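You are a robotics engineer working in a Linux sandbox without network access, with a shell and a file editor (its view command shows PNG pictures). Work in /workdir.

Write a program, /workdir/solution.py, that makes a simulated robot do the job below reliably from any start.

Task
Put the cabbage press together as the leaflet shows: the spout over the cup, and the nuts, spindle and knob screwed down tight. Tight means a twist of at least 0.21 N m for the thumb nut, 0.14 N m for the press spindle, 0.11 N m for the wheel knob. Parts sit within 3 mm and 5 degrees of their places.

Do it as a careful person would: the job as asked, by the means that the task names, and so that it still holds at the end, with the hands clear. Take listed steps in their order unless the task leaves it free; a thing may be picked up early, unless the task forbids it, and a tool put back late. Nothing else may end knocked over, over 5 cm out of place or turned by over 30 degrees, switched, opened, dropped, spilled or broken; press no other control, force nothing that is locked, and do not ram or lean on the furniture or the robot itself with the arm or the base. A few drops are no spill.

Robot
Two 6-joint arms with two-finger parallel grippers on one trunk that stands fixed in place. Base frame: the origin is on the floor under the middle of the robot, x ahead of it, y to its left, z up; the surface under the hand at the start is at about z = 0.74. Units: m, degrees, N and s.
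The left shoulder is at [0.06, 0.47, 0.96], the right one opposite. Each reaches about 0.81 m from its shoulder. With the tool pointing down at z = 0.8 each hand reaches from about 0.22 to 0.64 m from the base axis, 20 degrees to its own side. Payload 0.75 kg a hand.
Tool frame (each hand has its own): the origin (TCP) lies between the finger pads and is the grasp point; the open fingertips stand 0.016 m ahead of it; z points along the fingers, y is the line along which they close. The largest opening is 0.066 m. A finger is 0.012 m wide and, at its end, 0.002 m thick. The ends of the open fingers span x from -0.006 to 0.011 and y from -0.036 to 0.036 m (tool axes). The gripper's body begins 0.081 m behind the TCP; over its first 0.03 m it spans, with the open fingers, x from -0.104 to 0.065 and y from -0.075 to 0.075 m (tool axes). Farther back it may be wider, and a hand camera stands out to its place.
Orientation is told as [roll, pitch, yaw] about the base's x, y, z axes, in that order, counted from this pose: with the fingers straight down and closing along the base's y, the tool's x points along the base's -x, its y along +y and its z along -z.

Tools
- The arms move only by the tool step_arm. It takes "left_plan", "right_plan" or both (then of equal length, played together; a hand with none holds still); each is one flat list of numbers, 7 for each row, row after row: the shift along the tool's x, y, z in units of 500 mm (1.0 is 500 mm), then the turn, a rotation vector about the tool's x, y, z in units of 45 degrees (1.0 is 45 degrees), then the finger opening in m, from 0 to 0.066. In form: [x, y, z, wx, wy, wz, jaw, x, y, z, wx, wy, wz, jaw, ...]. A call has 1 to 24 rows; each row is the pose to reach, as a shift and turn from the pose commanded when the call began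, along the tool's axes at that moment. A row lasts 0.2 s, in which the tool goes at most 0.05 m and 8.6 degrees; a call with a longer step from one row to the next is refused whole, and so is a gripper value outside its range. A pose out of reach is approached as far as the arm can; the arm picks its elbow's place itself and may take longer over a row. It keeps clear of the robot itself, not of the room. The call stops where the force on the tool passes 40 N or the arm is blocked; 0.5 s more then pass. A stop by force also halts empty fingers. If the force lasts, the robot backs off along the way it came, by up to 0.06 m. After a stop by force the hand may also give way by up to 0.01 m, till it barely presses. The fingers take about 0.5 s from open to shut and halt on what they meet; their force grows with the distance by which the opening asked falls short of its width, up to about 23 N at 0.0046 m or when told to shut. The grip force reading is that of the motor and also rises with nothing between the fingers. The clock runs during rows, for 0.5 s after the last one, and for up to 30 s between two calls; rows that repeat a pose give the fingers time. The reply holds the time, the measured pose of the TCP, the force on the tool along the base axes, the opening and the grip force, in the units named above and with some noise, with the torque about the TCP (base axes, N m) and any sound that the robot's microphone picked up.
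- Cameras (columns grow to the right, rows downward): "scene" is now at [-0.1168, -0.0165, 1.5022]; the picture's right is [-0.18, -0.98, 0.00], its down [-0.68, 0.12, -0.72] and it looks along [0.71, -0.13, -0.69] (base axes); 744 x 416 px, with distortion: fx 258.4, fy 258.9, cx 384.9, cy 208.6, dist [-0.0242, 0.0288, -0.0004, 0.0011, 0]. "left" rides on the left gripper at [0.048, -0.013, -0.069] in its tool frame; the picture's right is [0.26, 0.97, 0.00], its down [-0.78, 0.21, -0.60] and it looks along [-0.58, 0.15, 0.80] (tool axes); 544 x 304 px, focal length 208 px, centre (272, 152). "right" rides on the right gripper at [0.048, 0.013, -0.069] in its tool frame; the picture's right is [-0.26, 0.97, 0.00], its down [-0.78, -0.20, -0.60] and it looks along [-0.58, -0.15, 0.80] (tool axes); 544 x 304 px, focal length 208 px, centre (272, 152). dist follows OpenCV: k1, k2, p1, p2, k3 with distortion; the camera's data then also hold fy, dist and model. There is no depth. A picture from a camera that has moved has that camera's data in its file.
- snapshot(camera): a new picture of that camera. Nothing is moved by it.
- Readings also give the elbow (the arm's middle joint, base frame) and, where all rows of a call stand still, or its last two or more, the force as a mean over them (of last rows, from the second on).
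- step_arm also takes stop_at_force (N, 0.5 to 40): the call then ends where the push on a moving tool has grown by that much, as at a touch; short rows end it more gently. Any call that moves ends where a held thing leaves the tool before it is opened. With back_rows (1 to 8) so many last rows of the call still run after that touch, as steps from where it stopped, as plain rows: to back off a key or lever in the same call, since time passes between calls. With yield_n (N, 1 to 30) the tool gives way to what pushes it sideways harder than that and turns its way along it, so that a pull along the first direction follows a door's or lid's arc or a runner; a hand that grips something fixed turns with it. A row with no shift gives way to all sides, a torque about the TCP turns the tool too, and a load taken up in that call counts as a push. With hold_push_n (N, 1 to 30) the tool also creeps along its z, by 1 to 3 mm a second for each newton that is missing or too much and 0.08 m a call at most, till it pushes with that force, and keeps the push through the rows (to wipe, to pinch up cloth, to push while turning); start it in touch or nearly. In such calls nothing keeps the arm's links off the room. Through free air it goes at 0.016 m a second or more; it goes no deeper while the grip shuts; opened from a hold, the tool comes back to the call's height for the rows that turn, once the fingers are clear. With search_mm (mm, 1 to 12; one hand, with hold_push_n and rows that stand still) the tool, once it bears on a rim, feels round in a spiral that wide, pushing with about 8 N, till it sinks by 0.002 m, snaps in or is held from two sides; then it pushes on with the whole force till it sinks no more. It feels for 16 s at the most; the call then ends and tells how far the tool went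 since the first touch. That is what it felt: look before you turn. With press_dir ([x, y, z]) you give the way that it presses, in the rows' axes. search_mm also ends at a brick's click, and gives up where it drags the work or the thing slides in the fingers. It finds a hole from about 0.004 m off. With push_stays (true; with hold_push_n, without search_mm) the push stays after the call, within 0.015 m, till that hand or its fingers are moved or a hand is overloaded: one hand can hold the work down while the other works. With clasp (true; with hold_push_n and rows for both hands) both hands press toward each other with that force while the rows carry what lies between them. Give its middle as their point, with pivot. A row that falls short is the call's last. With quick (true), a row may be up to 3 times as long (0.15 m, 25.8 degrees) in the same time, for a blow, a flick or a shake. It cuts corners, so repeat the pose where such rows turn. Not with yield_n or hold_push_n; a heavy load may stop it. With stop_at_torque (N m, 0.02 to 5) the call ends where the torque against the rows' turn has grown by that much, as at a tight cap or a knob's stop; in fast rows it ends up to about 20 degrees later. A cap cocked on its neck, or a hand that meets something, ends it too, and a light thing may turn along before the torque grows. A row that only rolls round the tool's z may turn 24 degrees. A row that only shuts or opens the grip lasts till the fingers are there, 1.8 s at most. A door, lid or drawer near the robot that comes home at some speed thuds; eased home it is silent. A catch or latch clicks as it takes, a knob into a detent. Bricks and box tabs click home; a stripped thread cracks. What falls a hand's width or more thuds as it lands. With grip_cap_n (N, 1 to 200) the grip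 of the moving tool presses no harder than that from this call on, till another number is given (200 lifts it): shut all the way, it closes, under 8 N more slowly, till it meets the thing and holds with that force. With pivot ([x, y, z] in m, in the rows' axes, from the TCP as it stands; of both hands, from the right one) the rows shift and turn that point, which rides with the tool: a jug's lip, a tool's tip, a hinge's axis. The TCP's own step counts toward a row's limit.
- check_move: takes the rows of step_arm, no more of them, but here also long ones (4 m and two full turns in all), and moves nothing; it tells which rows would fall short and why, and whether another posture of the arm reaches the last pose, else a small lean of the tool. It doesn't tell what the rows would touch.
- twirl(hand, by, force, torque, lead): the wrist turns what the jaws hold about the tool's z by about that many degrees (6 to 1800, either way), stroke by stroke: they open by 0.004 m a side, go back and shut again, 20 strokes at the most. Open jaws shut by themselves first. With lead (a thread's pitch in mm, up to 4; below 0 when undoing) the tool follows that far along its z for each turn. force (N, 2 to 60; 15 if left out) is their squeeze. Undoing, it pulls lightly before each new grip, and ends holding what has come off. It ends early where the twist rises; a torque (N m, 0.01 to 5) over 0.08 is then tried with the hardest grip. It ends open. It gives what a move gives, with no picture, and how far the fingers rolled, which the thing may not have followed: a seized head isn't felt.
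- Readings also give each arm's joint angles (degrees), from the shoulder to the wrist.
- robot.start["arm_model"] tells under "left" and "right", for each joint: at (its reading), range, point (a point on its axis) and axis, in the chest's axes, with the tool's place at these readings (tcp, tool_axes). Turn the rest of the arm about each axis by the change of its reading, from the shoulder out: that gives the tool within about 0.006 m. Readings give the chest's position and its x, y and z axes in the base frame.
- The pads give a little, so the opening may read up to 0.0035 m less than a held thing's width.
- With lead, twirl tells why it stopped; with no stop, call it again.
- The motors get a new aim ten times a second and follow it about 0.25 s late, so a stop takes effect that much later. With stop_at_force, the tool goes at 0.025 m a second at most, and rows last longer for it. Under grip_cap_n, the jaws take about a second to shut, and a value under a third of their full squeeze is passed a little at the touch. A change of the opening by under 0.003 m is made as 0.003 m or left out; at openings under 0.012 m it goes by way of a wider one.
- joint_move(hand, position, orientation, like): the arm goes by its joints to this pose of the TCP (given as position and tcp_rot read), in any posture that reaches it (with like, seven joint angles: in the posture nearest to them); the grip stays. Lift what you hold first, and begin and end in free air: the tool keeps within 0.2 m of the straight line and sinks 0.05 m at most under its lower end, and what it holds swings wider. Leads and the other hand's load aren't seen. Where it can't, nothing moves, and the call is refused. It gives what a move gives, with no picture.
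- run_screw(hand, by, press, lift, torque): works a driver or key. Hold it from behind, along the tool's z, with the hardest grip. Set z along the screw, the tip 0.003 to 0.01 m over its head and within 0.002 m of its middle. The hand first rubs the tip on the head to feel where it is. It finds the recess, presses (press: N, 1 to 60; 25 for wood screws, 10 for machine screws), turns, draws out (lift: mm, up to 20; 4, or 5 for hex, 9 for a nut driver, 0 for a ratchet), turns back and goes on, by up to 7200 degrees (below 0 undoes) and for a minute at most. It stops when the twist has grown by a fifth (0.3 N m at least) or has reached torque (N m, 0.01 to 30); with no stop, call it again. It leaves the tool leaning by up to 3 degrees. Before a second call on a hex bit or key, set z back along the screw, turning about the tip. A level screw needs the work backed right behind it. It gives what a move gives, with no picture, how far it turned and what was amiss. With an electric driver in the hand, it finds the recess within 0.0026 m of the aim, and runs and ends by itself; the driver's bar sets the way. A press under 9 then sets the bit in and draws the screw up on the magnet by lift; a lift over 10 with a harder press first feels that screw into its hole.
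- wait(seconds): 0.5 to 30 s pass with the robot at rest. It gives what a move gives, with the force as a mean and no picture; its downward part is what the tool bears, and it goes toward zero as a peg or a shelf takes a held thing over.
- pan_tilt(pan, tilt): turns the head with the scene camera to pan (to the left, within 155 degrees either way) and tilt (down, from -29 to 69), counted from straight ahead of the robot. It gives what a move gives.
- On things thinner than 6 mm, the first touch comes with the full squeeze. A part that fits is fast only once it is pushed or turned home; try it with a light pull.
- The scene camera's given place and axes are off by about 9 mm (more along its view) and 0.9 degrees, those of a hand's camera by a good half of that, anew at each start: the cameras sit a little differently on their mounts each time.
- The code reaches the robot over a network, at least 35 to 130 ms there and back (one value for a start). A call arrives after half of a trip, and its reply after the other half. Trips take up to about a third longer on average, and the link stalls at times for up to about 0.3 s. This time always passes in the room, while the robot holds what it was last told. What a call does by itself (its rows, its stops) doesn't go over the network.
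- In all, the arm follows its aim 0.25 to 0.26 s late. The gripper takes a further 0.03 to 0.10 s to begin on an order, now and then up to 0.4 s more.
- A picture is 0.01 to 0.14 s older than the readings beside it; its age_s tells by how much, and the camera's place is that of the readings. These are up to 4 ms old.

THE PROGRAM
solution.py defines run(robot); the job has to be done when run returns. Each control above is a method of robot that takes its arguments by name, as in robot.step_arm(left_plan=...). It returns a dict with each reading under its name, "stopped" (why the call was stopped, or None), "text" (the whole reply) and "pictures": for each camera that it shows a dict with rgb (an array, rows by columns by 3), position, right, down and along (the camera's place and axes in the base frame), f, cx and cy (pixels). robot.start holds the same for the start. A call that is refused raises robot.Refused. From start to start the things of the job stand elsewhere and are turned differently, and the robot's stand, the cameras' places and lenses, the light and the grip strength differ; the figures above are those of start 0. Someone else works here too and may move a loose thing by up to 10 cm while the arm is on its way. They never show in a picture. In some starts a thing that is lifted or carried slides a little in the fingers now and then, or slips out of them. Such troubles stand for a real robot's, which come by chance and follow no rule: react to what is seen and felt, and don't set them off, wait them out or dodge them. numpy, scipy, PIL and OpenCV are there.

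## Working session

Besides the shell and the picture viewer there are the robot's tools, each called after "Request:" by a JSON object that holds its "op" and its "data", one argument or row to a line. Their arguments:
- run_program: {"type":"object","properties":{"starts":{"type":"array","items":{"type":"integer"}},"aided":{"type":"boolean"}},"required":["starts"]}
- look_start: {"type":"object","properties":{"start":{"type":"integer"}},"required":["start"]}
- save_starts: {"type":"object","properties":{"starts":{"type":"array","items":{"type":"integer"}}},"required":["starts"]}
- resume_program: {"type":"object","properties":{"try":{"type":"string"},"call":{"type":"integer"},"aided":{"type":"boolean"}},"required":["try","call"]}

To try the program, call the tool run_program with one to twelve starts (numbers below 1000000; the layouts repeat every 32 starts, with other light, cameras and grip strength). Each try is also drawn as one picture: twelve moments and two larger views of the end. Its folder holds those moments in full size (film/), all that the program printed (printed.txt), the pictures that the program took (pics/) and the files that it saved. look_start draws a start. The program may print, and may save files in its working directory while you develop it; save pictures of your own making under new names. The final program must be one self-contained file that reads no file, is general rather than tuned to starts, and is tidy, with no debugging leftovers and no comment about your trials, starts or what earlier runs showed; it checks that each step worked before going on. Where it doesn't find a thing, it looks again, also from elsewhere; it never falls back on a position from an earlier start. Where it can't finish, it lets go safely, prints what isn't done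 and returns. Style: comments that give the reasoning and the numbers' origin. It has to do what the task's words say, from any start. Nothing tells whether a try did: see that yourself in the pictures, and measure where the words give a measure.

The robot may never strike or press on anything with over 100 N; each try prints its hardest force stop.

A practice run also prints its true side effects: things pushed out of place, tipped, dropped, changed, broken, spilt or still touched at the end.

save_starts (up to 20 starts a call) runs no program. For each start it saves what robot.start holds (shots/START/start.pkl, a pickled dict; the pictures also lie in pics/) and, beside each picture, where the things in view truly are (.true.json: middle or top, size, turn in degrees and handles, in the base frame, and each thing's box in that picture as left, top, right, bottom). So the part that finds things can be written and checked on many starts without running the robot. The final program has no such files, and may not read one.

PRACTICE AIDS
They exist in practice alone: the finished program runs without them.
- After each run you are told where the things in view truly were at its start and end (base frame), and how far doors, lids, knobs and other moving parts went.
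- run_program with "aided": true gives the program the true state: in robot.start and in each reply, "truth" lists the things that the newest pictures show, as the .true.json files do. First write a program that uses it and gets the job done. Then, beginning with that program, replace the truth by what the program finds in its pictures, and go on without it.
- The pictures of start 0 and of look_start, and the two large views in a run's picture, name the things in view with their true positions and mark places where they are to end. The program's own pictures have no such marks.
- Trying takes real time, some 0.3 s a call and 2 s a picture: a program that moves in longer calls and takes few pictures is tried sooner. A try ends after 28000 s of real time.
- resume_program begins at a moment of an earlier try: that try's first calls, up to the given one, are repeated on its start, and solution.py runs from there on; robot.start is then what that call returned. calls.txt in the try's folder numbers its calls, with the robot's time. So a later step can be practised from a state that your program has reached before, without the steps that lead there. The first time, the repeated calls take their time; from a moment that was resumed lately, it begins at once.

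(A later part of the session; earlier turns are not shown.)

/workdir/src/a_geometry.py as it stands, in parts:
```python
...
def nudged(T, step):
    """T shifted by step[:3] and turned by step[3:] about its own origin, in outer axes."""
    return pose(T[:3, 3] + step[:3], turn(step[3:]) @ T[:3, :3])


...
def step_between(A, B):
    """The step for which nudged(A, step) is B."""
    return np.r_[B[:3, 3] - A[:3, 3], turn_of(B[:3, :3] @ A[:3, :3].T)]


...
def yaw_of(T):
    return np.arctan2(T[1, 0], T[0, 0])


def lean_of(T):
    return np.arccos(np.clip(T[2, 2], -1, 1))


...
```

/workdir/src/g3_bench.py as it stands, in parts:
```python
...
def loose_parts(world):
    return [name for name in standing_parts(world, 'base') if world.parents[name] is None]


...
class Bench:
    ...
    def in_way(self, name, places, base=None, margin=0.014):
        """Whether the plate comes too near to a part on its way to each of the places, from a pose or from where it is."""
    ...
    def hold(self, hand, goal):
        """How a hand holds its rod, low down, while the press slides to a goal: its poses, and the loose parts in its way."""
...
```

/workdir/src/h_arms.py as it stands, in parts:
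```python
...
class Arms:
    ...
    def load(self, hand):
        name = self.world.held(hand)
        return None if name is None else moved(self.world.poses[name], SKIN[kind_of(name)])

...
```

```bash
cd /workdir/dev; export OMP_NUM_THREADS=1 OPENBLAS_NUM_THREADS=1; python3 - <<'E'
import sys; sys.path[:0]=['/workdir/dev','/workdir/src']
from rec import *
from n_job import *
job,n=pickle.load(open('/workdir/runs/065_start244/ck746.pkl','rb'))
b=job.bench; w=job.world
print('base',w.at('base')[:3,3],yaw_of(w.at('base'))/DEG,'home',b.home[:3,3],yaw_of(b.home)/DEG,loose_parts(w))
for nme in loose_parts(w): print(nme,w.at(nme)[:3,3],yaw_of(w.at(nme))/DEG,lean_of(w.at(nme))/DEG, b.in_way(nme,b.home[None,:3,3]), b.in_way(nme,b.home[None,:3,3]-[0.03,0,0]))
for sh in (1,0.6,0.35):
    st=nudged(w.at('base'),sh*step_between(w.at('base'),b.home))
    for h in HANDS:
        p,near=b.hold(h,st); print(sh,h,p is not None,near)
E
sed -n '485,735p' ../runs/065_start240/log.txt | grep -v "TRUTH \(juice\|slat\|press\|column\|cross\|hand\|wheel\|.*pot\|peg\)" | cut -c1-190 | grep -v "settle\|^travel" | head -150
```

```text
base [0.36  0.106 0.74 ] 5.04854742285771 home [0.494 0.105 0.74 ] -0.5534517767214642 ['leaflet', 'board']
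leaflet [0.674 0.038 0.74 ] -5.209544273019984 0.24815497031995243 [False] [False]
board [ 0.61  -0.155  0.74 ] -91.50503946310683 0.13936710205654979 [False] [False]
1 left False []
1 right True []
0.6 left False []
0.6 right True []
0.35 left False []
0.35 right True []
        fit base: ok  q=0.71 n=148 sur=0 step=[-0.  -0.1 -0.1  0.1 -0.1  0. ]
        fit cup: ok  q=0.63 n=126 sur=0 step=[ 0.2  0.1  0.3 -0.5 -0.3  0.1]
   SEATED? cup [-0.1 -0.1  0.8] 0.5 0.0
   SEATED? cup [-0.1 -0.1  0.8] 0.5 0.0
==== ['pan'] None after call 104 t=283.6 cpu=173
ACTION relay nut left ('left', np.float64(3.2), array([0.277, 0.138, 0.755]), 'tilt', 15) t 283.6
      #105 t=308.6  L n=11 p=[334.1 -56.5 802.7] F=[0.1, -1.1, 3.2] w=42.6/0.1   
      #106 picture left
        WAYS nut left [(92, 0.34, 0), (92, 0.33, -1), (86, 0.33, -8), (179, 0.34, -8), (93, 0.35, -8), (1, 0.38, -6), (89, 0.32, -12), (91, 0.26, -19), (91, 0.41, -4), (92, 0.34, -11), (89, 
        fit nut left: NO  q=0.32 n=102 sur=5 step=[ 0.  -1.   2.1  1.2 -2.2  0. ]
        PAINTED
        fit nut left: NO  q=0.33 n=104 sur=4 step=[-0.1 -0.8  2.   1.2 -2.1  0. ]
TROUBLE the nut left is not where it was
        TRUTH thumb nut [0.272, -0.064, 0.747] yaw -3.0 tilt 0 [0.74, 0.755] 
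        TRUTH thumb nut [0.51, -0.164, 0.747] yaw 22.0 tilt 0 [0.74, 0.755] 
==== ['pan'] None after call 106 t=308.6 cpu=197
      #107 t=312.1  L n=1 p=[333.8 -56.2 801.8] F=[0.0, 1.9, -1.3] w=42.6/0.1   
      #108 t=313.7  L n=5 p=[326.6 -49.4 857.1] F=[5.2, -7.1, -3.7] w=42.6/0.0   
      #109 t=314.5  R n=1 p=[ 287.6 -401.7 1058.2] F=[-3.0, -1.1, -1.8] w=65.7/0.1   
      #110 t=319.9  L n=24 p=[ 375.9  266.1 1029. ] F=[6.8, -4.7, 1.7] w=42.6/0.0   
      #111 t=323.0  L n=12 p=[ 290.7  401.2 1061.3] F=[5.0, -0.6, 2.8] w=42.6/0.1   
      #112 t=324.0  L n=1 p=[ 289.7  401.4 1061.2] F=[3.7, -1.9, 2.4] w=65.7/0.1   
      #113 t=324.8  R n=1 p=[ 292.  -399.9 1061.3] F=[-4.8, -2.4, -5.0] w=65.7/0.1   
      #114 t=325.6  R n=1 p=[ 292.2 -399.9 1061.5] F=[-5.0, -2.4, -4.4] w=65.7/0.0   
      #115 picture scene
        fit base: ok  q=0.86 n=210 sur=0 step=[ 0.   0.1  0.1 -0.1  0.1  0.1]
        fit board: ok  q=0.85 n=72 sur=0 step=[ 0.9  0.3 -0.2  0.  -0.   0.2]
        fit beam: ok  q=0.89 n=94 sur=0 step=[ 0.2  0.  -0.3 -0.  -0.   0. ]
        fit plunger: ok  q=0.75 n=64 sur=0 step=[ 0.1  0.1 -0.2 -0.  -0.  -0. ]
        fit spindle: ok  q=0.65 n=33 sur=0 step=[ 1.1 -0.4 -0.4 -0.7  0.1  0.2]
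        fit sleeve left: ok  q=0.96 n=36 sur=0 step=[ 0.1  0.1 -0.1 -0.  -0.   0. ]
        fit sleeve right: ok  q=1.01 n=37 sur=0 step=[ 0.1  0.  -0.1 -0.   0.   0. ]
        fit pan: ok  q=0.96 n=128 sur=1 step=[-0.2 -0.4 -0.7 -0.1  0.   0.4]
        fit basket: ok  q=0.71 n=75 sur=0 step=[ 0.4 -0.2 -0.2  0.   0.  -0. ]
        fit wheel: ok  q=0.84 n=120 sur=0 step=[-0.   0.  -0.2  0.   0.  -0. ]
        fit knob: ok  q=0.88 n=20 sur=0 step=[-0.1 -0.2 -0.3 -0.  -0.   0. ]
        fit nut right: ok  q=0.92 n=25 sur=0 step=[-0.  0.  0. -0.  0. -0.]
LEADS [] {'nut left'} []
LEADS [(None, 1.0, 0.35, -0.06)] {'nut left'} []
      #116 t=329.8  R n=14 p=[331.9 -73.6 925.4] F=[-6.0, -10.5, -0.8] w=65.7/0.0   
      #117 picture right
        fit base: ok  q=0.89 n=340 sur=1 step=[-0.4 -0.6 -0.3 -0.1  0.   0.1]
        fit board: ok  q=0.89 n=56 sur=2 step=[-0.4  0.  -0.8 -0.   0.1  0. ]
        fit beam: ok  q=0.82 n=70 sur=2 step=[-0.4  0.  -0.2 -0.  -0.1  0.1]
        fit plunger: out of sight
        WAYS spindle [(74, 0.52, 0), (88, 0.49, -10)] 
        fit spindle: ok  q=0.45 n=63 sur=0 step=[ 0.8 -0.3 -0.4 -0.4  0.2  0.2]
        fit sleeve left: ok  q=1.11 n=24 sur=0 step=[ 0.1  0.1 -0.  -0.   0.   0. ]
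        fit sleeve right: out of sight
        fit pan: ok  q=0.91 n=157 sur=3 step=[ 0.2 -0.3 -1.  -0.2 -0.1  0. ]
        fit cup: ok  q=0.86 n=75 sur=1 step=[-0.3  0.1 -0.2  0.1 -0.2 -0.2]
        fit basket: ok  q=0.82 n=86 sur=1 step=[ 0.2 -0.   0.3  0.1  0.   0. ]
        fit wheel: out of sight
        fit knob: ok  q=0.88 n=20 sur=1 step=[-0.4  0.   0.2 -0.   0.   0. ]
        fit nut right: ok  q=0.57 n=42 sur=0 step=[-0.   0.   0.1  0.   0.  -0. ]
        prove nut left: q=0.42 d=0.42 c=0.57 n=54 ev=4 [ 0.337 -0.063  0.755] -134 lean 90 x 0.35  
        prove nut left: q=0.41 d=0.41 c=0.35 n=56 ev=4 [ 0.334 -0.06   0.755] -19 lean 90 x 0.36  
        prove nut left: q=0.43 d=0.43 c=0.45 n=50 ev=4 [ 0.341 -0.057  0.745] 0 lean 0 x 0.29  
        prove nut left: q=0.42 d=0.42 c=0.50 n=74 ev=5 [ 0.339 -0.059  0.749] -180 lean 180 x 0.32  
        prove nut left: q=0.47 d=0.47 c=0.55 n=54 ev=7 [ 0.337 -0.063  0.755] -137 lean 90 x 0.42  
        prove nut left: q=0.44 d=0.44 c=0.36 n=55 ev=5 [ 0.333 -0.06   0.755] -172 lean 90 x 0.38  
        prove nut left: q=0.43 d=0.43 c=0.44 n=50 ev=4 [ 0.341 -0.057  0.745] 0 lean 0 x 0.29  
        prove nut left: q=0.41 d=0.41 c=0.50 n=74 ev=5 [ 0.339 -0.059  0.749] -180 lean 180 x 0.32  
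        prove nut left: q=0.43 d=0.43 c=0.33 n=57 ev=5 [ 0.336 -0.062  0.755] 32 lean 90 x 0.37  
        prove nut left: q=0.43 d=0.43 c=0.44 n=50 ev=4 [ 0.341 -0.057  0.745] 0 lean 0 x 0.29  
        prove nut left: q=0.41 d=0.41 c=0.51 n=74 ev=5 [ 0.339 -0.059  0.749] -180 lean 180 x 0.32  
        prove nut left: q=0.44 d=0.44 c=0.31 n=52 ev=5 [ 0.337 -0.063  0.755] -15 lean 90 x 0.42  
        prove nut left: q=0.42 d=0.42 c=0.37 n=56 ev=4 [ 0.336 -0.062  0.755] 32 lean 90 x 0.35  
        prove nut left: q=0.42 d=0.42 c=0.45 n=50 ev=4 [ 0.341 -0.057  0.745] 0 lean 0 x 0.28  
        prove nut left: q=0.41 d=0.41 c=0.50 n=74 ev=4 [ 0.339 -0.059  0.749] -180 lean 180 x 0.32  
LEADS [('nut left', 0.49, 0.33, -0.06), ('nut left', 0.45, 0.33, -0.06), ('nut left', 0.36, 0.33, -0.07), ('nut left', 0.23, 0.34, -0.08)] {'nut left'} []
      #118 t=336.5  R n=8 p=[ 364.1 -141.   912.6] F=[8.1, 7.9, -0.8] w=65.7/0.0   
      #119 picture right
        fit base: ok  q=0.78 n=358 sur=1 step=[ 0.5 -0.7 -0.4 -0.1 -0.  -0. ]
        fit board: out of sight
        fit beam: out of sight
        fit plunger: out of sight
        fit spindle: out of sight
        fit sleeve left: out of sight
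        fit sleeve right: out of sight
        fit pan: ok  q=1.17 n=96 sur=2 step=[ 0.2 -0.  -0.8 -0.3 -0.1 -0. ]
        fit cup: ok  q=0.83 n=60 sur=1 step=[ 0.1 -0.1 -0.2  0.2  0.   0.2]
        fit basket: out of sight
        fit wheel: out of sight
        fit knob: ok  q=0.85 n=21 sur=0 step=[-0. -0. -0. -0.  0.  0.]
        fit nut right: ok  q=0.86 n=47 sur=0 step=[ 0.1 -0.2 -0.1  0.  -0.   0. ]
        prove nut left: q=0.50 d=0.50 c=0.46 n=55 ev=8 [ 0.336 -0.065  0.755] -138 lean 90 x 0.46  
        prove nut left: q=0.42 d=0.42 c=0.43 n=66 ev=5 [ 0.342 -0.062  0.755] -39 lean 90 x 0.35  
        prove nut left: q=0.41 d=0.41 c=0.36 n=66 ev=4 [ 0.334 -0.053  0.75 ] 180 lean 180 x 0.38  
        prove nut left: q=0.50 d=0.50 c=0.46 n=58 ev=8 [ 0.337 -0.065  0.755] -136 lean 90 x 0.44  
        prove nut left: q=0.42 d=0.42 c=0.43 n=66 ev=5 [ 0.342 -0.062  0.755] -42 lean 90 x 0.35  
        prove nut left: q=0.41 d=0.41 c=0.35 n=66 ev=4 [ 0.334 -0.054  0.75 ] 180 lean 180 x 0.38  
        prove nut left: q=0.47 d=0.47 c=0.39 n=57 ev=7 [ 0.336 -0.066  0.755] 43 lean 90 x 0.43  
        prove nut left: q=0.40 d=0.40 c=0.35 n=67 ev=3 [ 0.334 -0.053  0.749] -180 lean 180 x 0.37  
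        prove nut left: q=0.52 d=0.52 c=0.45 n=55 ev=9 [ 0.336 -0.065  0.755] -137 lean 90 x 0.48  
        prove nut left: q=0.41 d=0.41 c=0.35 n=66 ev=4 [ 0.334 -0.054  0.75 ] 180 lean 180 x 0.38  
        prove nut left: q=0.49 d=0.49 c=0.45 n=58 ev=8 [ 0.336 -0.065  0.755] -123 lean 90 x 0.45  
        prove nut left: q=0.41 d=0.41 c=0.36 n=65 ev=4 [ 0.334 -0.053  0.75 ] 180 lean 180 x 0.38  
        prove nut left: q=0.47 d=0.47 c=0.47 n=58 ev=7 [ 0.337 -0.065  0.755] -136 lean 90 x 0.41  
        prove nut left: q=0.41 d=0.41 c=0.42 n=65 ev=4 [ 0.342 -0.062  0.755] -31 lean 90 x 0.35  
        prove nut left: q=0.40 d=0.40 c=0.34 n=65 ev=4 [ 0.334 -0.053  0.75 ] 180 lean 180 x 0.38  
        prove nut left: q=0.51 d=0.51 c=0.46 n=55 ev=9 [ 0.336 -0.065  0.755] -135 lean 90 x 0.45  
        prove nut left: q=0.41 d=0.41 c=0.34 n=66 ev=4 [ 0.334 -0.053  0.749] 180 lean 180 x 0.38  
        prove nut left: q=0.50 d=0.50 c=0.44 n=56 ev=8 [ 0.336 -0.065  0.755] -131 lean 90 x 0.47  
        prove nut left: q=0.41 d=0.41 c=0.36 n=66 ev=4 [ 0.334 -0.054  0.75 ] 180 lean 180 x 0.38  
LEADS [] {'nut left'} []
LEADS [] {'nut left'} []
LEADS [] {'nut left'} []
LEADS [] {'nut left'} []
LEADS [] {'nut left'} []
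LEADS [(None, 1.0, 0.32, 0.03), (None, 1.0, 0.32, -0.16), (None, 1.0, 0.51, 0.03), (None, 1.0, 0.51, -0.16), (None, 1.0, 0.32, 0.21), (None, 1.0, 0.32, -0.35), (None, 1.0, 0.51, 0.21), (None
      #120 t=351.3  R n=24 p=[ 313.6 -360.4 1043.9] F=[6.9, 3.1, 2.2] w=65.7/0.1   
      #121 t=352.9  R n=5 p=[ 288.2 -400.4 1058.1] F=[5.2, 3.2, 2.5] w=65.7/0.1   
      #122 t=356.1  L n=13 p=[303.5  33.4 914.9] F=[-5.9, 10.4, -0.8] w=65.7/0.0   
      #123 picture left
        fit base: ok  q=0.95 n=288 sur=7 step=[ 0.5 -2.8  0.1 -0.2  0.1 -0.1]
        fit board: ok  q=0.93 n=92 sur=0 step=[ 0.1 -0.   0.2 -0.1 -0.   0.1]
        fit beam: ok  q=0.87 n=46 sur=1 step=[-0.1 -0.1  0.2  0.1  0.   0.1]
        fit plunger: out of sight
        WAYS spindle [(76, 0.54, 0), (95, 0.49, -10)] 
        fit spindle: ok  q=0.53 n=45 sur=0 step=[ 0.4 -0.  -0.4  0.6 -0.2 -0.2]
        fit sleeve left: ok  q=1.58 n=30 sur=0 step=[ 0.  0. -0. -0.  0. -0.]
        fit sleeve right: ok  q=1.62 n=26 sur=0 step=[ 0.1  0.  -0.  -0.   0.   0. ]
        fit pan: ok  q=0.77 n=160 sur=3 step=[-0.3 -0.6 -0.6 -0.   0.  -0.1]
        fit cup: ok  q=0.88 n=74 sur=0 step=[-0.  -0.  -0.  -0.  -0.2 -0. ]
        fit basket: ok  q=0.88 n=48 sur=0 step=[ 0.1 -0.1  0.   0.1 -0.   0. ]
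        fit wheel: out of sight
        fit knob: out of sight
        fit nut right: ok  q=0.70 n=51 sur=1 step=[-0.1 -0.2  0.4  0.   0.   0. ]
        prove nut left: q=0.64 d=0.64 c=0.39 n=28 ev=8 [ 0.335 -0.064  0.755] -131 lean 90 x 0.57  
        prove nut left: q=0.47 d=0.47 c=0.47 n=43 ev=5 [ 0.332 -0.059  0.749] -180 lean 180 x 0.37  
LEADS [] set() ['nut left']
      #124 t=362.6  L n=12 p=[ 289.9  397.1 1059.4] F=[5.6, -3.2, 3.1] w=65.7/0.1   
      #125 t=367.8  R n=23 p=[ 378.2 -113.3  865.9] F=[-7.0, -6.7, 0.2] w=65.7/0.1   
      #126 picture right
        fit base: ok  q=0.78 n=281 sur=2 step=[-1.1 -0.4 -0.5 -0.2  0.2  0. ]
        fit board: out of sight
        fit beam: ok  q=0.63 n=22 sur=0 step=[-0.1 -0.1 -0.1 -0.  -0.   0. ]
        fit plunger: out of sight
        fit spindle: out of sight
        WAYS nut left [(90, 0.44, 0), (0, 0.29, -10), (180, 0.39, -3), (90, 0.31, -9), (90, 0.42, -2), (90, 0.39, -4), (90, 0.31, -10), (90, 0.34, -7), (90, 0.41, -4), (90, 0.34, -7), (90, 0
        fit nut left: ok  q=0.44 n=67 sur=1 step=[-0.2  0.6 -0.  -0.   0.  -3.3]
        fit sleeve left: out of sight
        fit sleeve right: out of sight
        fit pan: ok  q=1.24 n=129 sur=0 step=[ 0.1 -0.  -0.3 -0.2 -0.   0.1]
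        fit cup: ok  q=0.86 n=84 sur=2 step=[ 0.1 -0.  -0.3  0.3 -0.   0.4]
        fit basket: ok  q=0.71 n=76 sur=1 step=[ 0.4 -0.2 -0.1 -0.   0.1 -0. ]
        fit wheel: out of sight
        fit knob: ok  q=0.83 n=21 sur=0 step=[-0.1  0.   0.1  0.   0.   0. ]
        fit nut right: ok  q=0.84 n=57 sur=1 step=[ 0.2 -0.  -0.4  0.  -0.   0. ]
```

```bash
cd /workdir; cat src/m_search.py
```

```text
from k_screws import *

# ----------------------------------------------------------------------------
# Finding things. The scene camera sees the whole kit but only at 4 mm a pixel, so it gives leads;
# a part counts as found once the hands' cameras have seen it from near, and from two sides.
# ----------------------------------------------------------------------------

Lead = namedtuple('Lead', 'score name pose')         # one with no name is just a place to look at
ON_BOARD = {'sleeve left': (-60, 0, 11.3), 'sleeve right': (-5, 0, 11.3), 'spindle': (55, 0, 1)}     # pegs and socket, in mm
# Large things first: what they cover is then ruled out for the small ones.
SEARCH_ORDER = ('board', 'basket', 'pan', 'beam', 'plunger', 'wheel', 'sleeve left', 'sleeve right',
                'cup', 'knob', 'spindle', 'nut left', 'nut right')
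BRASS = ('spindle', 'nut left', 'nut right')         # from afar these look alike
CELL = 0.1                               # within a square this wide a part looks the same but for a shift
SURE_FIT, FAIR_FIT = 0.62, 0.48          # a near view of a part mostly fits better than the first, a look-alike worse
MOST_LOOKS = 80


def rests(kind, tumbled):
    """The poses over the origin in which a part may lie, as far as they look different: a list for each way of lying."""
    yaws = dict(base=range(-30, 31, 10), leaflet=range(-12, 13, 4), beam=range(0, 180, 10), board=range(0, 360, 10))
    upright = [standing(0, 0, yaw * DEG) for yaw in yaws.get(kind, [0])]
    if kind not in ON_SIDE or kind in SQUAT and not tumbled:
        return [upright]
    yaws = dict(spindle=range(0, 360, 20), sleeve=range(0, 180, 10))
    sideways = [lying(kind, ON_SIDE[kind], yaw) for yaw in yaws.get(kind, range(0, 180, 30))]
    if not tumbled:                      # as the kit is laid out, the sleeves are on their pegs
        return [sideways, upright] * (kind == 'spindle')
    return [sideways] + [[lying(kind, lean)] for lean in SQUAT.get(kind, [0])]


def spot_of(name, T):
    """The middle of a part's axis."""
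    return carry(T, MIDDLE[kind_of(name)] * EZ)


def brass_of(name, T):
    return carry(T, (COLLAR if name == 'spindle' else MIDDLE['nut'][2]) * EZ)


def levels(solids, spots, side):
    """The heights at which solids are met over some spots, from above (side 1) or from below (-1)."""
    eye = spots.mean(0) + 20 * side * EZ
    return eye[2] - side * first_hits(solids, eye, unit(spots - eye))[0]


def squares(low, high):
    return [(x, y, 0) for x in np.arange(low[0], high[0], CELL) + CELL / 2 for y in np.arange(low[1], high[1], CELL) + CELL / 2]


class Search:
    def __init__(self, arms, eyes):
        self.arms, self.eyes, self.world = arms, eyes, arms.world
        self.area = (0.25, -0.3), (0.75, 0.4)            # at first, all that both arms might reach
        self.tumbled, self.bar = False, FAIR_FIT         # whether parts may lie anyhow; the fit that a find needs
        self.last, self.visited = {}, []                 # where each lost part was; the points looked at
        self.unsure = {}                 # for each part that only one picture has shown: that line of sight, and the looks since

    def niches(self, name):
        """The poses of a part on the board's pegs or in its socket and, if it was lost there, along its guide in the press."""
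        world, kind = self.world, kind_of(name)
        poses = [world.at('board') @ pose(np.multiply(place, MM)) for part, place in ON_BOARD.items()
                 if kind_of(part) == kind and 'board' not in world.lost]
        if name in self.last and name in SEATS:
            seat, deepest = seats(name, world.at('base'))[0], THREADS[kind].length if kind in THREADS else 0
            if size((seat - self.last[name])[:2, 3]) < 0.05:
                poses += [shifted(seat, height * MM * EZ) for height in np.arange(-deepest, SEATS[name].entry + 1, 8)]
        return poses

    def in_niche(self, name, T):
        return lean_of(T) < 20 * DEG and any(size((T - niche)[:3, 3]) < 0.01 for niche in self.niches(name))

    def clash(self, name, T, alike=False):
        """The share of a part at that pose that lies in known things; with alike, in those that could be taken for it."""
        others = {other: P for other, P in standing_parts(self.world, name).items()
                  if not alike or kind_of(other) == kind_of(name) or {name, other} <= {*BRASS}}
        skin = moved(T, SKIN[kind_of(name)] * [1, 1, 1, 0])
        return np.mean(Room(self.world, None, others, floor=False).gaps(skin[:, None]) < 1 * MM)

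    def vacant(self, name, T):
        """Whether a part at that pose is within the kit's area, or near where it was, and in no other thing's place."""
        spot, (low, high) = spot_of(name, T)[:2], self.area
        within = (spot > low).all() and (spot < high).all() or name in ('base', 'leaflet')
        moved_off = name in self.last and spot[0] > low[0] and size(spot - self.last[name][:2, 3]) < 0.13
        # Two brass discs side by side are 22 mm apart at least; one that seems nearer is the other seen again.
        double = name in BRASS and any(size((brass_of(name, T) - brass_of(other, P))[:2]) < 0.02
                                       for other, P in standing_parts(self.world, name).items() if other in BRASS)
        return bool((within or moved_off) and not double and self.clash(name, T, self.in_niche(name, T)) < 0.16)

    def may_perch(self, name):
        return name == 'spindle' or self.tumbled and name in SEATS

    def plausible(self, name, T):
        """Whether a part could be at that pose, or on top of what is there."""
        return self.vacant(name, T) or self.may_perch(name) and self.clash(name, T, True) < 0.3 and self.vacant(name, shifted(T, 0.02 * EZ))

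    def propped(self, camera, name, T):
        """The pose that looks much the same to a camera, but rests on the low things under it with its middle as low as can be."""
        world, kind, middle = self.world, kind_of(name), spot_of(name, T)
        steps = np.arange(-BOUND[kind], BOUND[kind], 3 * MM)
        arms = np.stack(np.meshgrid(steps, steps, 0), -1).reshape(-1, 3)
        bottoms = levels(world.solids(name, T), middle + arms, -1)
        arms, bottoms = arms[np.isfinite(bottoms)], bottoms[np.isfinite(bottoms)]
        ways = np.array([] if kind in SQUAT else [unit(T[:3, 2] * [1, 1, 0])] if lean_of(T) > 20 * DEG else [EX, EY]).reshape(-1, 3)
        solids = [pair for other in standing_parts(world, name) for pair in world.solids(other)]
        ray, lift = -self.sight(camera, name, T), 0
        for _ in range(3):
            tops = levels(solids, middle + arms + lift * ray / ray[2], 1)
            needs = np.where(tops < TABLE + 0.04, np.maximum(tops, TABLE), TABLE) - bottoms
            lift, *slopes = linprog(np.eye(1 + len(ways))[0], -np.c_[np.ones(len(arms)), arms @ ways.T], -needs, bounds=(-0.6, 0.6)).x
        return pose(middle + lift * ray / ray[2], turn(np.cross(np.arctan(slopes) @ ways, EZ))) @ shifted(T, -middle)

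    def bedded(self, camera, name, T):
        """The ways in which a part may lie that looks as at pose T: (pose, whether its lean and height are in doubt)."""
        ways = [(T, name == 'spindle' if lean_of(T) > 20 * DEG else T[2, 3] > TABLE + 0.012)]
        if self.may_perch(name) and not self.in_niche(name, T) and self.clash(name, T) > 0.02:
            ways = ways * self.vacant(name, T) + [(self.propped(camera, name, T), True)]
        return ways

    def shown(self, camera, picture, name, T):
        """The share of a part at that pose that is in the picture and not hidden by other things."""
        eye, skin = self.world.at(camera + ' camera'), SKIN[kind_of(name)]
        points = carry(T, skin[::1 + len(skin) // 60, :3])
        depth = first_hits(self.world.scenery(camera + ' camera', name), eye[:3, 3], unit(points - eye[:3, 3]))[0]
        free = depth > np.linalg.norm(points - eye[:3, 3], axis=1) - 0.012
        return np.mean(free & picture.inside(picture.pixels(carry(inverse(eye), points))))

    def sight(self, camera, name, T):
        return unit(spot_of(name, T) - self.world.at(camera + ' camera')[:3, 3])

    def odds(self, name, T):
        """The edges of known things feign parts, so a lead on them counts for less; so does one far from where the part was."""
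        far = size((spot_of(name, T) - self.last.get(name, T)[:3, 3])[:2]) if name in self.last else 0
        return (1 if self.vacant(name, T) else 0.8) * (0.6 + 0.4 * np.exp(-(far / 0.16) ** 2))

    def scan(self, camera, picture, name, poses, spots, width=CELL):
        """Where the picture looks most like a part in one of these poses, within squares round some spots: leads, the best first."""
        world, eye, leads, distinct = self.world, self.world.at(camera + ' camera'), [], []
        fingers, coarse = world.solids(camera) if camera in HANDS else (), BOUND[kind_of(name)] > 0.08 and len(poses) > 1
        for spot in spots:
            # Edges are blurred by as much as the steps between the trial poses move them.
            pixel = size(eye[:3, 3] - spot - TABLE * EZ) / picture.focal[0]
            blur = 2 ** int(np.clip(np.rint(np.log2((7 if coarse else 3.5) * MM / pixel)), 0, 2))
            steps = np.arange(-width / 2, width / 2, pixel * (0.8 * blur + 0.4))
            shifts = np.stack(np.meshgrid(steps, steps, 0), -1).reshape(-1, 3)
            for T in (shifted(T, spot) for T in poses):
                edges = Edges(picture, eye, world.solids(name, T), fingers, 3 * blur)
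                if len(edges) >= 8:
                    at = edges.at + np.einsum('eij,tj->tei', edges.motion(eye, T[:3, 3])[..., :3], shifts)
                    colours = edges.colours(at) ** 0.7
                    likely = np.flatnonzero(colours > max(0.5 * colours.max(), 0.1))
                    scores = colours[likely] * edges.support(at[likely], blur) * min(1, len(edges) / 15)
                    leads += [Lead(scores[k], name, shifted(T, shifts[likely[k]])) for k in np.argsort(-scores)[:10] if scores[k] > 0.1]
        for lead in sorted(leads, key=lambda lead: -lead.score):
            if len(distinct) < 25 and all(np.abs(lead.pose - other.pose)[:3].max(0) @ (0, 0, 0.02, 1) > 0.02
                                          or lead.pose[:3, 1] @ other.pose[:3, 1] < -0.5 for other in distinct):
                distinct.append(lead)
        leads = [lead._replace(score=lead.score * self.odds(*lead[1:])) for lead in distinct if self.plausible(*lead[1:])]
        return sorted(leads, key=lambda lead: -lead.score)

    def prove(self, camera, picture, name, poses):
        """Fit a part from each of these poses; if the best fit is good, the part is taken to be there."""
        world, trials = self.world, []

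        def fit_from(T, askew):
            swing, yaw = passed_on(pose(spot_of(name, T)), T), 8 if lean_of(T) > 20 * DEG else 4
            slack = doubt(np.array([4, 4, 3]), 7) if askew else doubt(np.array([4, 4, 0.3]), np.array([0.2, 0.2, yaw]))
            world.add(name, T, swing @ slack @ swing.T)
            return Fit(world, camera + ' camera', picture, name).run()

        for T, askew in [way for T in poses for way in self.bedded(camera, name, T)]:
            fit = fit_from(T, askew)
            if fit.count and name in ('pan', 'wheel'):
                fit = fit_from(self.eyes.spun(camera, picture, name, fit.result()), askew)
            fit.count >= 28 and fit.worth() > 0.4 and note(f'        prove {name}: q={fit.quality:.2f} d={fit.worth():.2f} c={fit.colours():.2f} n={fit.count} ev={fit.evidence():.0f}', middle_of(name, fit.result()), round(yaw_of(fit.result()) / DEG), 'lean', round(lean_of(fit.result()) / DEG), 'x', round(float(fit.crosswise()), 2), 'askew' * bool(askew), 'CLASH' * (not self.vacant(name, fit.result())))  #dev
            if fit.count >= 28 and fit.worth() > (self.bar if camera in HANDS else FAIR_FIT) and fit.colours() > 0.12:
                trials += [(fit, askew)] * self.vacant(name, fit.result())
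        if not trials:
            return False
        fit, askew = max(trials, key=lambda trial: trial[0].evidence() - 30 * (trial[0].quality - trial[0].worth()))
        fit_from(fit.expected, askew)
        fit.absorb()
        world.lost.discard(name)
        if camera in HANDS:
            self.unsure[name] = [self.sight(camera, name, world.at(name))]
            if self.may_perch(name):
                world.suspect(name)
                self.eyes.weigh(camera, picture, name)
        return True

    def leads(self, camera, picture, name):
        """The best leads to a part in one picture."""
        eye, (low, high), best = inverse(self.world.at(camera + ' camera')), self.area, []
        if name in self.last:            # it may have rolled or been pushed out of the kit's area
            low, high = np.minimum(low, (low[0], self.last[name][1, 3] - 0.1)), np.maximum(high, self.last[name][:2, 3] + 0.1)
        spots = [spot for spot in squares(low, high) if picture.inside(picture.pixels(carry(eye, spot + TABLE * EZ)), -15)]
        for poses in rests(kind_of(name), self.tumbled):
            leads = (lead for lead in self.scan(camera, picture, name, poses, spots) if self.shown(camera, picture, name, lead.pose) > 0.25)
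            best += islice(leads, 3 if name in BRASS or self.tumbled else 2)
        return sorted(best, key=lambda lead: -lead.score)[:5]

    def follow(self, camera, picture, lead):
        """Search the picture closely round a lead."""
        spot = spot_of(lead.name, lead.pose) * [1, 1, 0]
        for name in BRASS if lead.name in BRASS else [lead.name]:
            if name in self.world.lost:
                width = 0.08 if name == 'beam' else 0.06 if self.may_perch(name) else 0.04
                scans = (self.scan(camera, picture, name, poses, [spot], width) for poses in rests(kind_of(name), self.tumbled))
                poses = [near.pose for scan in scans for near in scan[:3]]
                self.prove(camera, picture, name, [T for T in poses if self.bar < SURE_FIT or self.shown(camera, picture, name, T) > 0.5])

    def visits_to(self, point):
        return sum(size((point - other)[:2]) < 0.025 for other in self.visited)

    def visit(self, point, far=0.26, side=None):
        """A near picture of a point, by the hand that gets there best: (hand, picture), or None.

        Unless a side is given, the first look at a point is from above and later ones are from anywhere.
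        """
        slant, aside = self.world.random.uniform((20, -80), (45, 80)) if self.visits_to(point) else (15, None)
        slant, aside = (35, 50 * side) if side else (slant, aside)
        self.visited.append(point)
        for hand in sorted(HANDS, key=lambda hand: range_to(hand, point)):
            if self.eyes.face(hand, point, far, slant * DEG, aside and heading_to(hand, point) + aside * DEG):
                return hand, self.eyes.picture(hand)
        return None

    def confirm(self, camera, picture, wanted=None):
        """Fit the known parts. One that was seen only once is sure when a near view from another side shows it as well."""
        for name in standing_parts(self.world, 'leaflet'):
            fit, sight = self.eyes.fit(camera, picture, name), self.sight(camera, name, self.world.at(name))
            if name in self.unsure and (name == wanted or sight @ self.unsure[name][0] < np.cos(20 * DEG)):
                if fit.count >= 28 and fit.worth() > FAIR_FIT - 0.04 and self.vacant(name, self.world.at(name)):
                    note('   SURE', name, round(float(fit.worth()), 2), fit.count)  #dev
                    del self.unsure[name]

    def second_look(self):
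        """Look at a part that was seen only once, from the other side; after three looks in vain it is lost again."""
        name, looks = next(iter(self.unsure.items()))
        point = spot_of(name, self.world.at(name))
        heading = min((point - SHOULDER[hand] for hand in HANDS), key=size)
        side = np.copysign(1, np.cross(looks[0], heading)[2]) * (1, -1, 0.01)[len(looks) - 1]
        looks.append(side)
        view = self.visit(point, 0.2, side)
        if view:
            self.confirm(*view, name)
        if name in self.unsure and len(looks) > 3:
            note('   REFUTED', name)  #dev
            del self.unsure[name]
            self.world.lost.add(name)
        return view

    def clues(self, overview):
        """Batches of leads, each worked out when those before have run dry."""
        def from_scene():
            return [lead for name in SEARCH_ORDER if name in lost for lead in self.leads('scene', overview, name)]

        def places(poses):
            return [Lead(1, None, T) for T in poses]

        lost, (low, high), self.bar = self.world.lost, self.area, SURE_FIT
        yield places(standing(*T[:2, 3]) for name, T in self.last.items() if name in lost)
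        yield from_scene()
        for _ in range(2):
            for name in SEARCH_ORDER:
                if name in lost:
                    yield places(shifted(T, MIDDLE[kind_of(name)] * EZ) for T in self.niches(name)[::-2][:2])
        self.bar = FAIR_FIT
        yield from_scene()
        if not self.tumbled:
            self.tumbled = True
            yield from_scene()
        grid = [standing(x, y) for x in np.linspace(low[0] + 0.08, high[0] - 0.08, 3) for y in np.linspace(low[1] + 0.08, high[1] - 0.08, 5)]
        yield 2 * places(sorted(grid, key=lambda T: min((size((T - P)[:2, 3]) for P in self.last.values()), default=0)))

    def comb(self, camera, picture, due):
        """Look for the lost parts in a near picture, at their leads, in their niches and all over; returns new leads."""
        lost, fresh = self.world.lost, []
        for lead in due:
            if lead.name in lost and self.plausible(lead.name, lead.pose) and (lead is due[0] or self.shown(camera, picture, *lead[1:]) > 0.9):
                self.follow(camera, picture, lead)
        for name in (name for name in SEARCH_ORDER if name in lost):
            self.prove(camera, picture, name, [T for T in self.niches(name) if self.vacant(name, T) and self.shown(camera, picture, name, T) > 0.4])
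        for name in SEARCH_ORDER:
            if name in lost and (len(lost) < 3 or all(lead.name != name for lead in due[1:])):
                for lead in self.leads(camera, picture, name)[:5 if len(lost) < 3 else 3]:
                    if lead.score > 0.22 and name in lost:
                        self.follow(camera, picture, lead)
                        fresh.append(lead)
        return fresh

    def find(self, overview):
        """Find all lost parts: by the leads, and when those run out by looking over the table square by square."""
        world, leads, batches = self.world, [], self.clues(overview)
        self.last = {name: self.last.get(name, world.at(name)) for name in world.lost if name in world.poses}
        self.visited, self.unsure = [], {}
        while world.lost or self.unsure:
            due = [lead for lead in leads if lead.name in world.lost and self.visits_to(spot_of(*lead[1:])) < 2 and self.plausible(*lead[1:])]
            due += [lead for lead in leads if lead.name is None and world.lost]
            note('LEADS', [(lead.name, round(float(lead.score), 2), *lead.pose[:2, 3].round(2).tolist()) for lead in due[:12]], world.lost, list(self.unsure))  #dev
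            batch = [] if due or self.unsure else next(batches, None)
            if batch is None or len(self.visited) > MOST_LOOKS:
                missing = ', the '.join(sorted(world.lost | set(self.unsure)))
                world.lost.update(name for name in loose_parts(world) if name != 'leaflet')          # one may have been taken for another
                raise Trouble(f'not found: the {missing}')
            view, leads = None, [lead for lead in leads if not due or lead is not due[0]] + batch
            if due:
                view = self.visit(spot_of(*due[0][1:]) if due[0].name else due[0].pose[:3, 3])
                if view:
                    self.confirm(*view)
            elif self.unsure:
                view = self.second_look()
            if view:
                leads += self.comb(*view, due)
        self.last, self.tumbled = {}, True

    def overview(self):
        """The scene camera's picture, with both arms out of its way."""
        for hand in HANDS:
            self.arms.travel(hand, PARK[hand])
            self.arms.grip(hand, WIDE)   # shut fingers would hide the middle of the hand's pictures
        return self.eyes.picture('scene')

    def spot_large(self, overview, name, low, high):
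        """Find a thing that is large enough for the scene camera alone."""
        self.world.lost.add(name)
        leads = self.scan('scene', overview, name, rests(name, False)[0], squares(low, high))
        return self.prove('scene', overview, name, [lead.pose for lead in leads[:3]])

    def find_fingers(self, hand):
        """A hand's own fingers tell how its camera is mounted.

        One picture can be matched in two ways, about 8 mm apart; pictures at several openings cannot.
        """
        fits = []
        for opening in (0.04, 0.015, WIDE):
            self.arms.grip(hand, opening)
            fits.append(Fit(self.world, hand + ' camera', self.eyes.picture(hand), hand))
        steps = {tuple(np.rint(step[:3] / (3 * MM))): step for step in (fit.run().step for fit in fits * 5)}
        best = max(steps.values(), key=lambda step: sum(fit.refine(step).quality for fit in fits))
        note('   FINGERS', hand, [((step[:3] / MM).round().tolist(), round(sum(fit.refine(step).quality for fit in fits), 2)) for step in steps.values()])  #dev
        max((fit.refine(best) for fit in fits), key=lambda fit: fit.quality).absorb()

    def calibrate(self, hand):
        """Views of the base from all round tell an arm's joint offsets."""
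        middle, seen = self.world.at('base')[:3, 3] + 0.05 * EZ, []
        for far, slant, aside in ((0.33, 35, 0), (0.27, 45, -45), (0.27, 45, 45), (0.22, 25, 0), (0.25, 60, 0)):
            if self.eyes.face(hand, middle, far, slant * DEG, heading_to(hand, middle) + aside * DEG):
                if not seen:
                    self.find_fingers(hand)
                seen.append('base' in self.eyes.look(hand, 'base', hand))
        if sum(seen) < 3:
            raise Trouble(f'the {hand} camera does not find the base')

    def front_edge(self, overview):
        """The x of the table's near edge, or of what hides it: the first line across that is an edge nearly all along."""
        base, eye = self.world.at('base')[:3, 3], inverse(self.world.at('scene camera'))
        xs, ys = np.arange(base[0] - 0.125, PLATFORM.high[0], -2 * MM), base[1] + np.linspace(-0.3, 0.3, 60)
        colours = overview.sample(overview.pixels(carry(eye, np.stack(np.meshgrid(xs, ys, TABLE, indexing='ij'), -1)[:, :, 0])))
        steps = np.percentile(np.linalg.norm(colours[3:] - colours[:-3], axis=-1) / (colours[:-3].mean(-1) + 0.1), 30, axis=1)
        return xs[np.argmax(np.r_[steps, np.inf] > 0.2) + 2]

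    def survey(self):
        """Find the whole kit; returns the x of the table's near edge."""
        world, arms = self.world, self.arms
        world.lost.update(SEARCH_ORDER)
        self.tumbled = False
        for hand in HANDS:
            arms.glide(hand, shifted(world.at(hand), max(PARK[hand][2, 3] - world.at(hand)[2, 3], 0.01) * EZ), 0.03, free=True)
        for pan, tilt in ((0, 50), (-10, 45), (10, 55)):
            arms.call('pan_tilt', pan=pan, tilt=tilt)
            overview = self.overview()
            world.add('scene camera', overview.told, doubt(9, 0.9))
            if self.spot_large(overview, 'base', *self.area):
                break
        else:
            raise Trouble('not found: the base')
        x, y = world.at('base')[:2, 3]
        if not self.spot_large(overview, 'leaflet', (x + 0.08, y - 0.2), (x + 0.3, y + 0.2)):
            world.forget('leaflet')
        for hand in HANDS:
            self.calibrate(hand)
        front = self.front_edge(overview)
        self.area = (front, y - 0.44), (min(x + 0.28, 0.78), y + 0.47)
        self.find(overview)
        for kind in ('nut', 'sleeve'):
            if world.at(kind + ' left')[1, 3] < world.at(kind + ' right')[1, 3]:
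                world.swap(kind + ' left', kind + ' right')
        note_survey(world, front)  #dev
        return front

    def update(self):
        """After a trouble: see where the press stands, and find what is no longer where it was."""
        world, overview = self.world, self.overview()
        x, y = world.at('base')[:2, 3]
        if not self.eyes.fit('scene', overview, 'base').holds() and not self.spot_large(overview, 'base', (x - 0.15, y - 0.15), (x + 0.15, y + 0.15)):
            world.add('base', standing(x, y), doubt(np.array([10, 10, 0.3]), np.array([0.2, 0.2, 4])))
            world.lost.discard('base')
            raise Trouble('not found: the base')
        for name in loose_parts(world):
            if name != 'leaflet' and self.eyes.fit('scene', overview, name).fails() and self.shown('scene', overview, name, world.at(name)) > 0.8:
                world.lost.add(name)
        self.find(overview)
```

```bash
cd /workdir; sed -n '1,/SURVEYED/p' runs/065_start240/log.txt | grep -i "nut\|spindle\|picture\|LEADS\|SURVEY" | cut -c1-200 | head -120
```

```text
      #10 picture scene
      #13 picture left
      #15 picture left
      #17 picture left
      #18 picture left
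      #20 picture left
      #22 picture left
      #24 picture left
      #26 picture left
      #29 picture right
      #31 picture right
      #33 picture right
      #34 picture right
      #36 picture right
      #39 picture right
      #41 picture right
      #43 picture right
LEADS [] {'pan', 'sleeve right', 'sleeve left', 'basket', 'beam', 'spindle', 'wheel', 'board', 'nut left', 'cup', 'plunger', 'nut right', 'knob'} []
LEADS [] {'pan', 'sleeve right', 'sleeve left', 'basket', 'beam', 'spindle', 'wheel', 'board', 'nut left', 'cup', 'plunger', 'nut right', 'knob'} []
LEADS [('board', 0.2, 0.34, -0.23), ('basket', 0.13, 0.51, 0.24), ('basket', 0.13, 0.54, -0.27), ('pan', 0.59, 0.4, 0.23), ('pan', 0.36, 0.68, -0.05), ('beam', 0.36, 0.45, -0.24), ('beam', 0.18, 0.45,
      #45 picture right
        prove spindle: q=0.46 d=0.46 c=0.53 n=45 ev=4 [ 0.517 -0.156  0.754] -144 lean 78 x 0.33 askew 
        prove spindle: q=0.53 d=0.53 c=0.29 n=39 ev=6 [ 0.522 -0.159  0.753] -161 lean 71 x 0.5 askew 
        prove spindle: q=0.67 d=0.67 c=0.54 n=52 ev=15 [ 0.518 -0.166  0.754] 162 lean 83 x 0.61 askew 
        prove spindle: q=0.41 d=0.41 c=0.60 n=55 ev=-0 [ 0.478 -0.177  0.778] 0 lean 0 x 0.38  
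        WAYS spindle [(82, 0.65, 0), (100, 0.49, -8)] 
        prove nut left: q=0.92 d=0.92 c=0.69 n=42 ev=24 [ 0.275 -0.058  0.746] 0 lean 0 x 0.86  
LEADS [('basket', 0.13, 0.51, 0.24), ('basket', 0.13, 0.54, -0.27), ('pan', 0.59, 0.4, 0.23), ('pan', 0.36, 0.68, -0.05), ('wheel', 0.54, 0.32, -0.3), ('cup', 0.45, 0.33, 0.1), ('cup', 0.44, 0.33, 0.3
      #47 picture left
        fit spindle: out of sight
        fit nut left: out of sight
LEADS [('basket', 0.13, 0.54, -0.27), ('pan', 0.59, 0.4, 0.23), ('pan', 0.36, 0.68, -0.05), ('wheel', 0.54, 0.32, -0.3), ('cup', 0.45, 0.33, 0.1), ('cup', 0.44, 0.33, 0.36), ('knob', 0.87, 0.33, 0.37)
      #49 picture right
        fit spindle: NO  q=0.32 n=22 sur=0 step=[ 0.7 -0.  -0.4  0.  -0.2 -0.2]
        fit nut left: out of sight
LEADS [('pan', 0.59, 0.4, 0.23), ('pan', 0.36, 0.68, -0.05), ('wheel', 0.54, 0.32, -0.3), ('cup', 0.45, 0.33, 0.1), ('cup', 0.44, 0.33, 0.36), ('knob', 0.87, 0.33, 0.37), ('knob', 0.16, 0.45, 0.23), (
      #51 picture left
        fit spindle: out of sight
        fit nut left: out of sight
LEADS [('pan', 0.36, 0.68, -0.05), ('wheel', 0.54, 0.32, -0.3), ('knob', 0.87, 0.33, 0.37), ('knob', 0.16, 0.45, 0.23), ('nut right', 0.33, 0.35, -0.06)] {'pan', 'wheel', 'nut right', 'knob'} ['beam',
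      #53 picture right
        WAYS spindle [(84, 0.25, -1), (88, 0.21, 0)] SWITCH
        fit spindle: NO  q=0.35 n=61 sur=1 step=[ 2.5 -0.1 -0.2 -0.5 -2.1 -0.7]
        fit nut left: out of sight
LEADS [('wheel', 0.54, 0.32, -0.3), ('knob', 0.87, 0.33, 0.37), ('knob', 0.16, 0.45, 0.23), ('nut right', 0.33, 0.35, -0.06)] {'pan', 'wheel', 'nut right', 'knob'} ['beam', 'plunger', 'spindle', 'nut 
      #55 picture right
        fit spindle: out of sight
        fit nut left: out of sight
LEADS [('knob', 0.87, 0.33, 0.37), ('knob', 0.16, 0.45, 0.23), ('nut right', 0.33, 0.35, -0.06), ('pan', 0.25, 0.3, -0.3)] {'pan', 'nut right', 'knob'} ['beam', 'plunger', 'spindle', 'nut left', 'slee
      #57 picture left
        fit spindle: out of sight
        fit nut left: out of sight
LEADS [('nut right', 0.33, 0.35, -0.06), ('pan', 0.25, 0.3, -0.3), ('pan', 0.66, 0.39, 0.23), ('pan', 0.58, 0.48, 0.16)] {'pan', 'nut right'} ['beam', 'plunger', 'spindle', 'nut left', 'sleeve left', 
      #59 picture right
        WAYS spindle [(86, 0.6, 0), (75, 0.55, -1)] 
        fit spindle: ok  q=0.51 n=58 sur=1 step=[-0.8 -0.2 -0.7  1.9  0.9 -1. ]
   SURE spindle 0.51 58
        fit nut left: out of sight
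        prove nut right: q=0.42 d=0.42 c=0.43 n=47 ev=3 [ 0.344 -0.058  0.746] 0 lean 0 x 0.33  
LEADS [('pan', 0.25, 0.3, -0.3), ('pan', 0.66, 0.39, 0.23), ('pan', 0.58, 0.48, 0.16), ('pan', 0.58, 0.39, 0.23), ('pan', 0.39, 0.5, 0.26), ('nut right', 0.32, 0.34, -0.06)] {'pan', 'nut right'} ['nut
      #61 picture right
        WAYS spindle [(89, 0.37, -9), (83, 0.61, 0)] SWITCH
        fit spindle: ok  q=0.58 n=39 sur=0 step=[-0.   0.3 -0.1  0.2 -0.3 -0.2]
        fit nut left: out of sight
LEADS [('pan', 0.66, 0.39, 0.23), ('pan', 0.58, 0.48, 0.16), ('pan', 0.58, 0.39, 0.23), ('pan', 0.39, 0.5, 0.26), ('nut right', 0.32, 0.34, -0.06), ('pan', 0.45, 0.31, -0.09), ('pan', 0.44, 0.29, -0.0
      #63 picture left
        fit spindle: out of sight
        fit nut left: out of sight
LEADS [('nut right', 0.32, 0.34, -0.06)] {'nut right'} ['nut left', 'basket', 'knob', 'pan']
      #65 picture right
        WAYS spindle [(76, 0.57, 0), (86, 0.61, -8)] 
        fit spindle: ok  q=0.49 n=59 sur=0 step=[ 0.3  0.3 -0.5  0.1 -0.1 -0.2]
        fit nut left: NO  q=0.23 n=44 sur=1 step=[ 0.1 -0.8 -0.   0.  -0.   0. ]
        fit nut left: ok  q=0.40 n=41 sur=0 step=[-1.4 -2.1  0.1  0.   0.   0. ]
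        prove nut right: q=0.44 d=0.44 c=0.28 n=50 ev=4 [ 0.342 -0.059  0.745] 0 lean 0 x 0.24  
        prove nut right: q=0.46 d=0.46 c=0.26 n=50 ev=5 [ 0.341 -0.059  0.745] 0 lean 0 x 0.3  
LEADS [] {'nut right'} ['nut left', 'knob', 'pan']
      #67 picture right
        fit spindle: out of sight
        fit nut left: ok  q=0.95 n=53 sur=0 step=[-0.   0.3  0.  -0.  -0.  -0. ]
   SURE nut left 0.95 53
        prove nut right: q=0.47 d=0.47 c=0.28 n=47 ev=6 [ 0.343 -0.06   0.745] 0 lean 0 x 0.34  
LEADS [] {'nut right'} ['knob', 'pan']
      #69 picture left
        fit spindle: out of sight
        fit nut left: out of sight
LEADS [] {'nut right'} []
LEADS [] {'nut right'} []
LEADS [] {'nut right'} []
LEADS [('nut right', 0.18, 0.59, 0.31)] {'nut right'} []
      #71 picture left
        fit spindle: out of sight
        fit nut left: out of sight
LEADS [] {'nut right'} []
LEADS [('nut right', 0.18, 0.59, 0.31), ('nut right', 0.14, 0.32, -0.23)] {'nut right'} []
      #73 picture left
        fit spindle: out of sight
        fit nut left: out of sight
LEADS [('nut right', 0.14, 0.32, -0.23)] {'nut right'} []
      #75 picture right
        WAYS spindle [(82, 0.55, 0), (93, 0.59, -5)] 
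        fit spindle: ok  q=0.57 n=47 sur=0 step=[-0.1 -0.2 -0.4 -0.6  0.5 -0.3]
        fit nut left: ok  q=0.89 n=53 sur=1 step=[ 0.2  0.1  0.2  0.   0.1 -0. ]
LEADS [] {'nut right'} []
LEADS [(None, 1.0, 0.32, -0.35), (None, 1.0, 0.32, -0.16), (None, 1.0, 0.32, 0.03), (None, 1.0, 0.32, 0.21), (None, 1.0, 0.32, 0.4), (None, 1.0, 0.51, -0.35), (None, 1.0, 0.51, -0.16), (None, 1.0, 0.5
      #77 picture right
        WAYS spindle [(78, 0.59, 0), (92, 0.61, -3)] 
        fit spindle: ok  q=0.62 n=46 sur=0 step=[-0.3  0.  -0.2 -0.4  0.4  0. ]
        fit nut left: out of sight
LEADS [(None, 1.0, 0.32, -0.16), (None, 1.0, 0.32, 0.03), (None, 1.0, 0.32, 0.21), (None, 1.0, 0.32, 0.4), (None, 1.0, 0.51, -0.35), (None, 1.0, 0.51, -0.16), (None, 1.0, 0.51, 0.03), (None, 1.0, 0.51
      #79 picture right
        WAYS spindle [(80, 0.53, 0), (91, 0.51, -5)] 
        fit spindle: ok  q=0.54 n=51 sur=0 step=[-0.1 -0.1 -0.2 -0.1  0.1  0. ]
        fit nut left: ok  q=0.68 n=51 sur=0 step=[ 0.  -0.2 -0.1  0.  -0.   0. ]
        prove nut right: q=0.43 d=0.43 c=0.49 n=56 ev=5 [ 0.339 -0.064  0.755] -117 lean 90 x 0.39  
        prove nut right: q=0.48 d=0.48 c=0.44 n=52 ev=7 [ 0.336 -0.061  0.755] -180 lean 90 x 0.39  
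        prove nut right: q=0.42 d=0.42 c=0.39 n=45 ev=3 [ 0.346 -0.069  0.755] 139 lean 90 x 0.33  
        prove nut right: q=0.49 d=0.49 c=0.30 n=43 ev=6 [ 0.341 -0.059  0.745] 0 lean 0 x 0.36  
        prove nut right: q=0.51 d=0.51 c=0.64 n=60 ev=10 [ 0.343 -0.056  0.749] 180 lean 180 x 0.42  
        WAYS nut right [(180, 0.51, -1), (0, 0.49, -5), (90, 0.44, -7), (90, 0.46, -5), (90, 0.44, -6), (90, 0.4, -8), (90, 0.41, -8), (90, 0.39, -9), (90, 0.46, -6), (90, 0.59, -1), (90, 0.61, 0), (9
```

```bash
cd /workdir/dev; export OMP_NUM_THREADS=1 OPENBLAS_NUM_THREADS=1; cat show.py | head -40; python3 - <<'E'
import cv2,numpy as np
ims=[cv2.imread(f'/workdir/runs/065_start240/w/{n}.png') for n in (45,59,65,79)]
ims=[cv2.resize(i,None,fx=1.5,fy=1.5,interpolation=cv2.INTER_CUBIC) for i in ims]
cv2.imwrite('/workdir/v/a.png',np.vstack([np.hstack(ims[:2]),np.hstack(ims[2:])]))
E
```

```text
"""show.py RUN N [N...] : draws the model (as the filter had it before the picture, or after fits with -f) over pictures"""
import sys,glob; sys.path[:0]=['/workdir/dev','/workdir/src']
from rec import *
from i_eyes import *
from mont import mont,up
def rundir(r): return sorted(glob.glob(f'/workdir/runs/{r}*'))[0]
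def load(run,n):
    d=rundir(run); w,cam,shot,truth=pickle.load(open(f'{d}/w/{n}.pkl','rb')); w.cov=w.cov.astype(float); w.__dict__.setdefault('lost',set()); w.__dict__.setdefault('mishaps',dict(left=[],right=[])); w.__dict__.setdefault('rivals',{n:[] for n in w.poses})
    shot['rgb']=cv2.imread(f'{d}/w/{n}.png')[...,::-1].copy(); return w,cam,shot,truth
def overlay(w,cam,shot,s=2,names=None,im=None):
    pic=Picture(shot); im=up(shot['rgb'],s) if im is None else im
    for n in names if names is not None else w.parts()+list(HANDS):
        e=Edges(pic,w.at(cam+' camera'),w.solids(n),w.scenery(cam+' camera',n),4)
        for u in e.at: cv2.circle(im,tuple(((u+0.5)*s-0.5).round().astype(int)),1,(255,0,255) if n not in HANDS else (0,255,255),-1)
    return im
if __name__=='__main__':
    a=[x for x in sys.argv[1:] if not x.startswith('-')]; ims=[]; s=1.5 if len(a)>3 else 2
    for n in a[1:]:
        w,cam,shot,_=load(a[0],n)
        im=up(shot['rgb'],s) if '-r' in sys.argv or cam+' camera' not in w.poses else overlay(w,cam,shot,s)
        cv2.putText(im,f'{n} {cam}',(4,16),0,.55,(255,255,0),2); ims.append(im)
    mont(ims,min(2,len(ims)))
```

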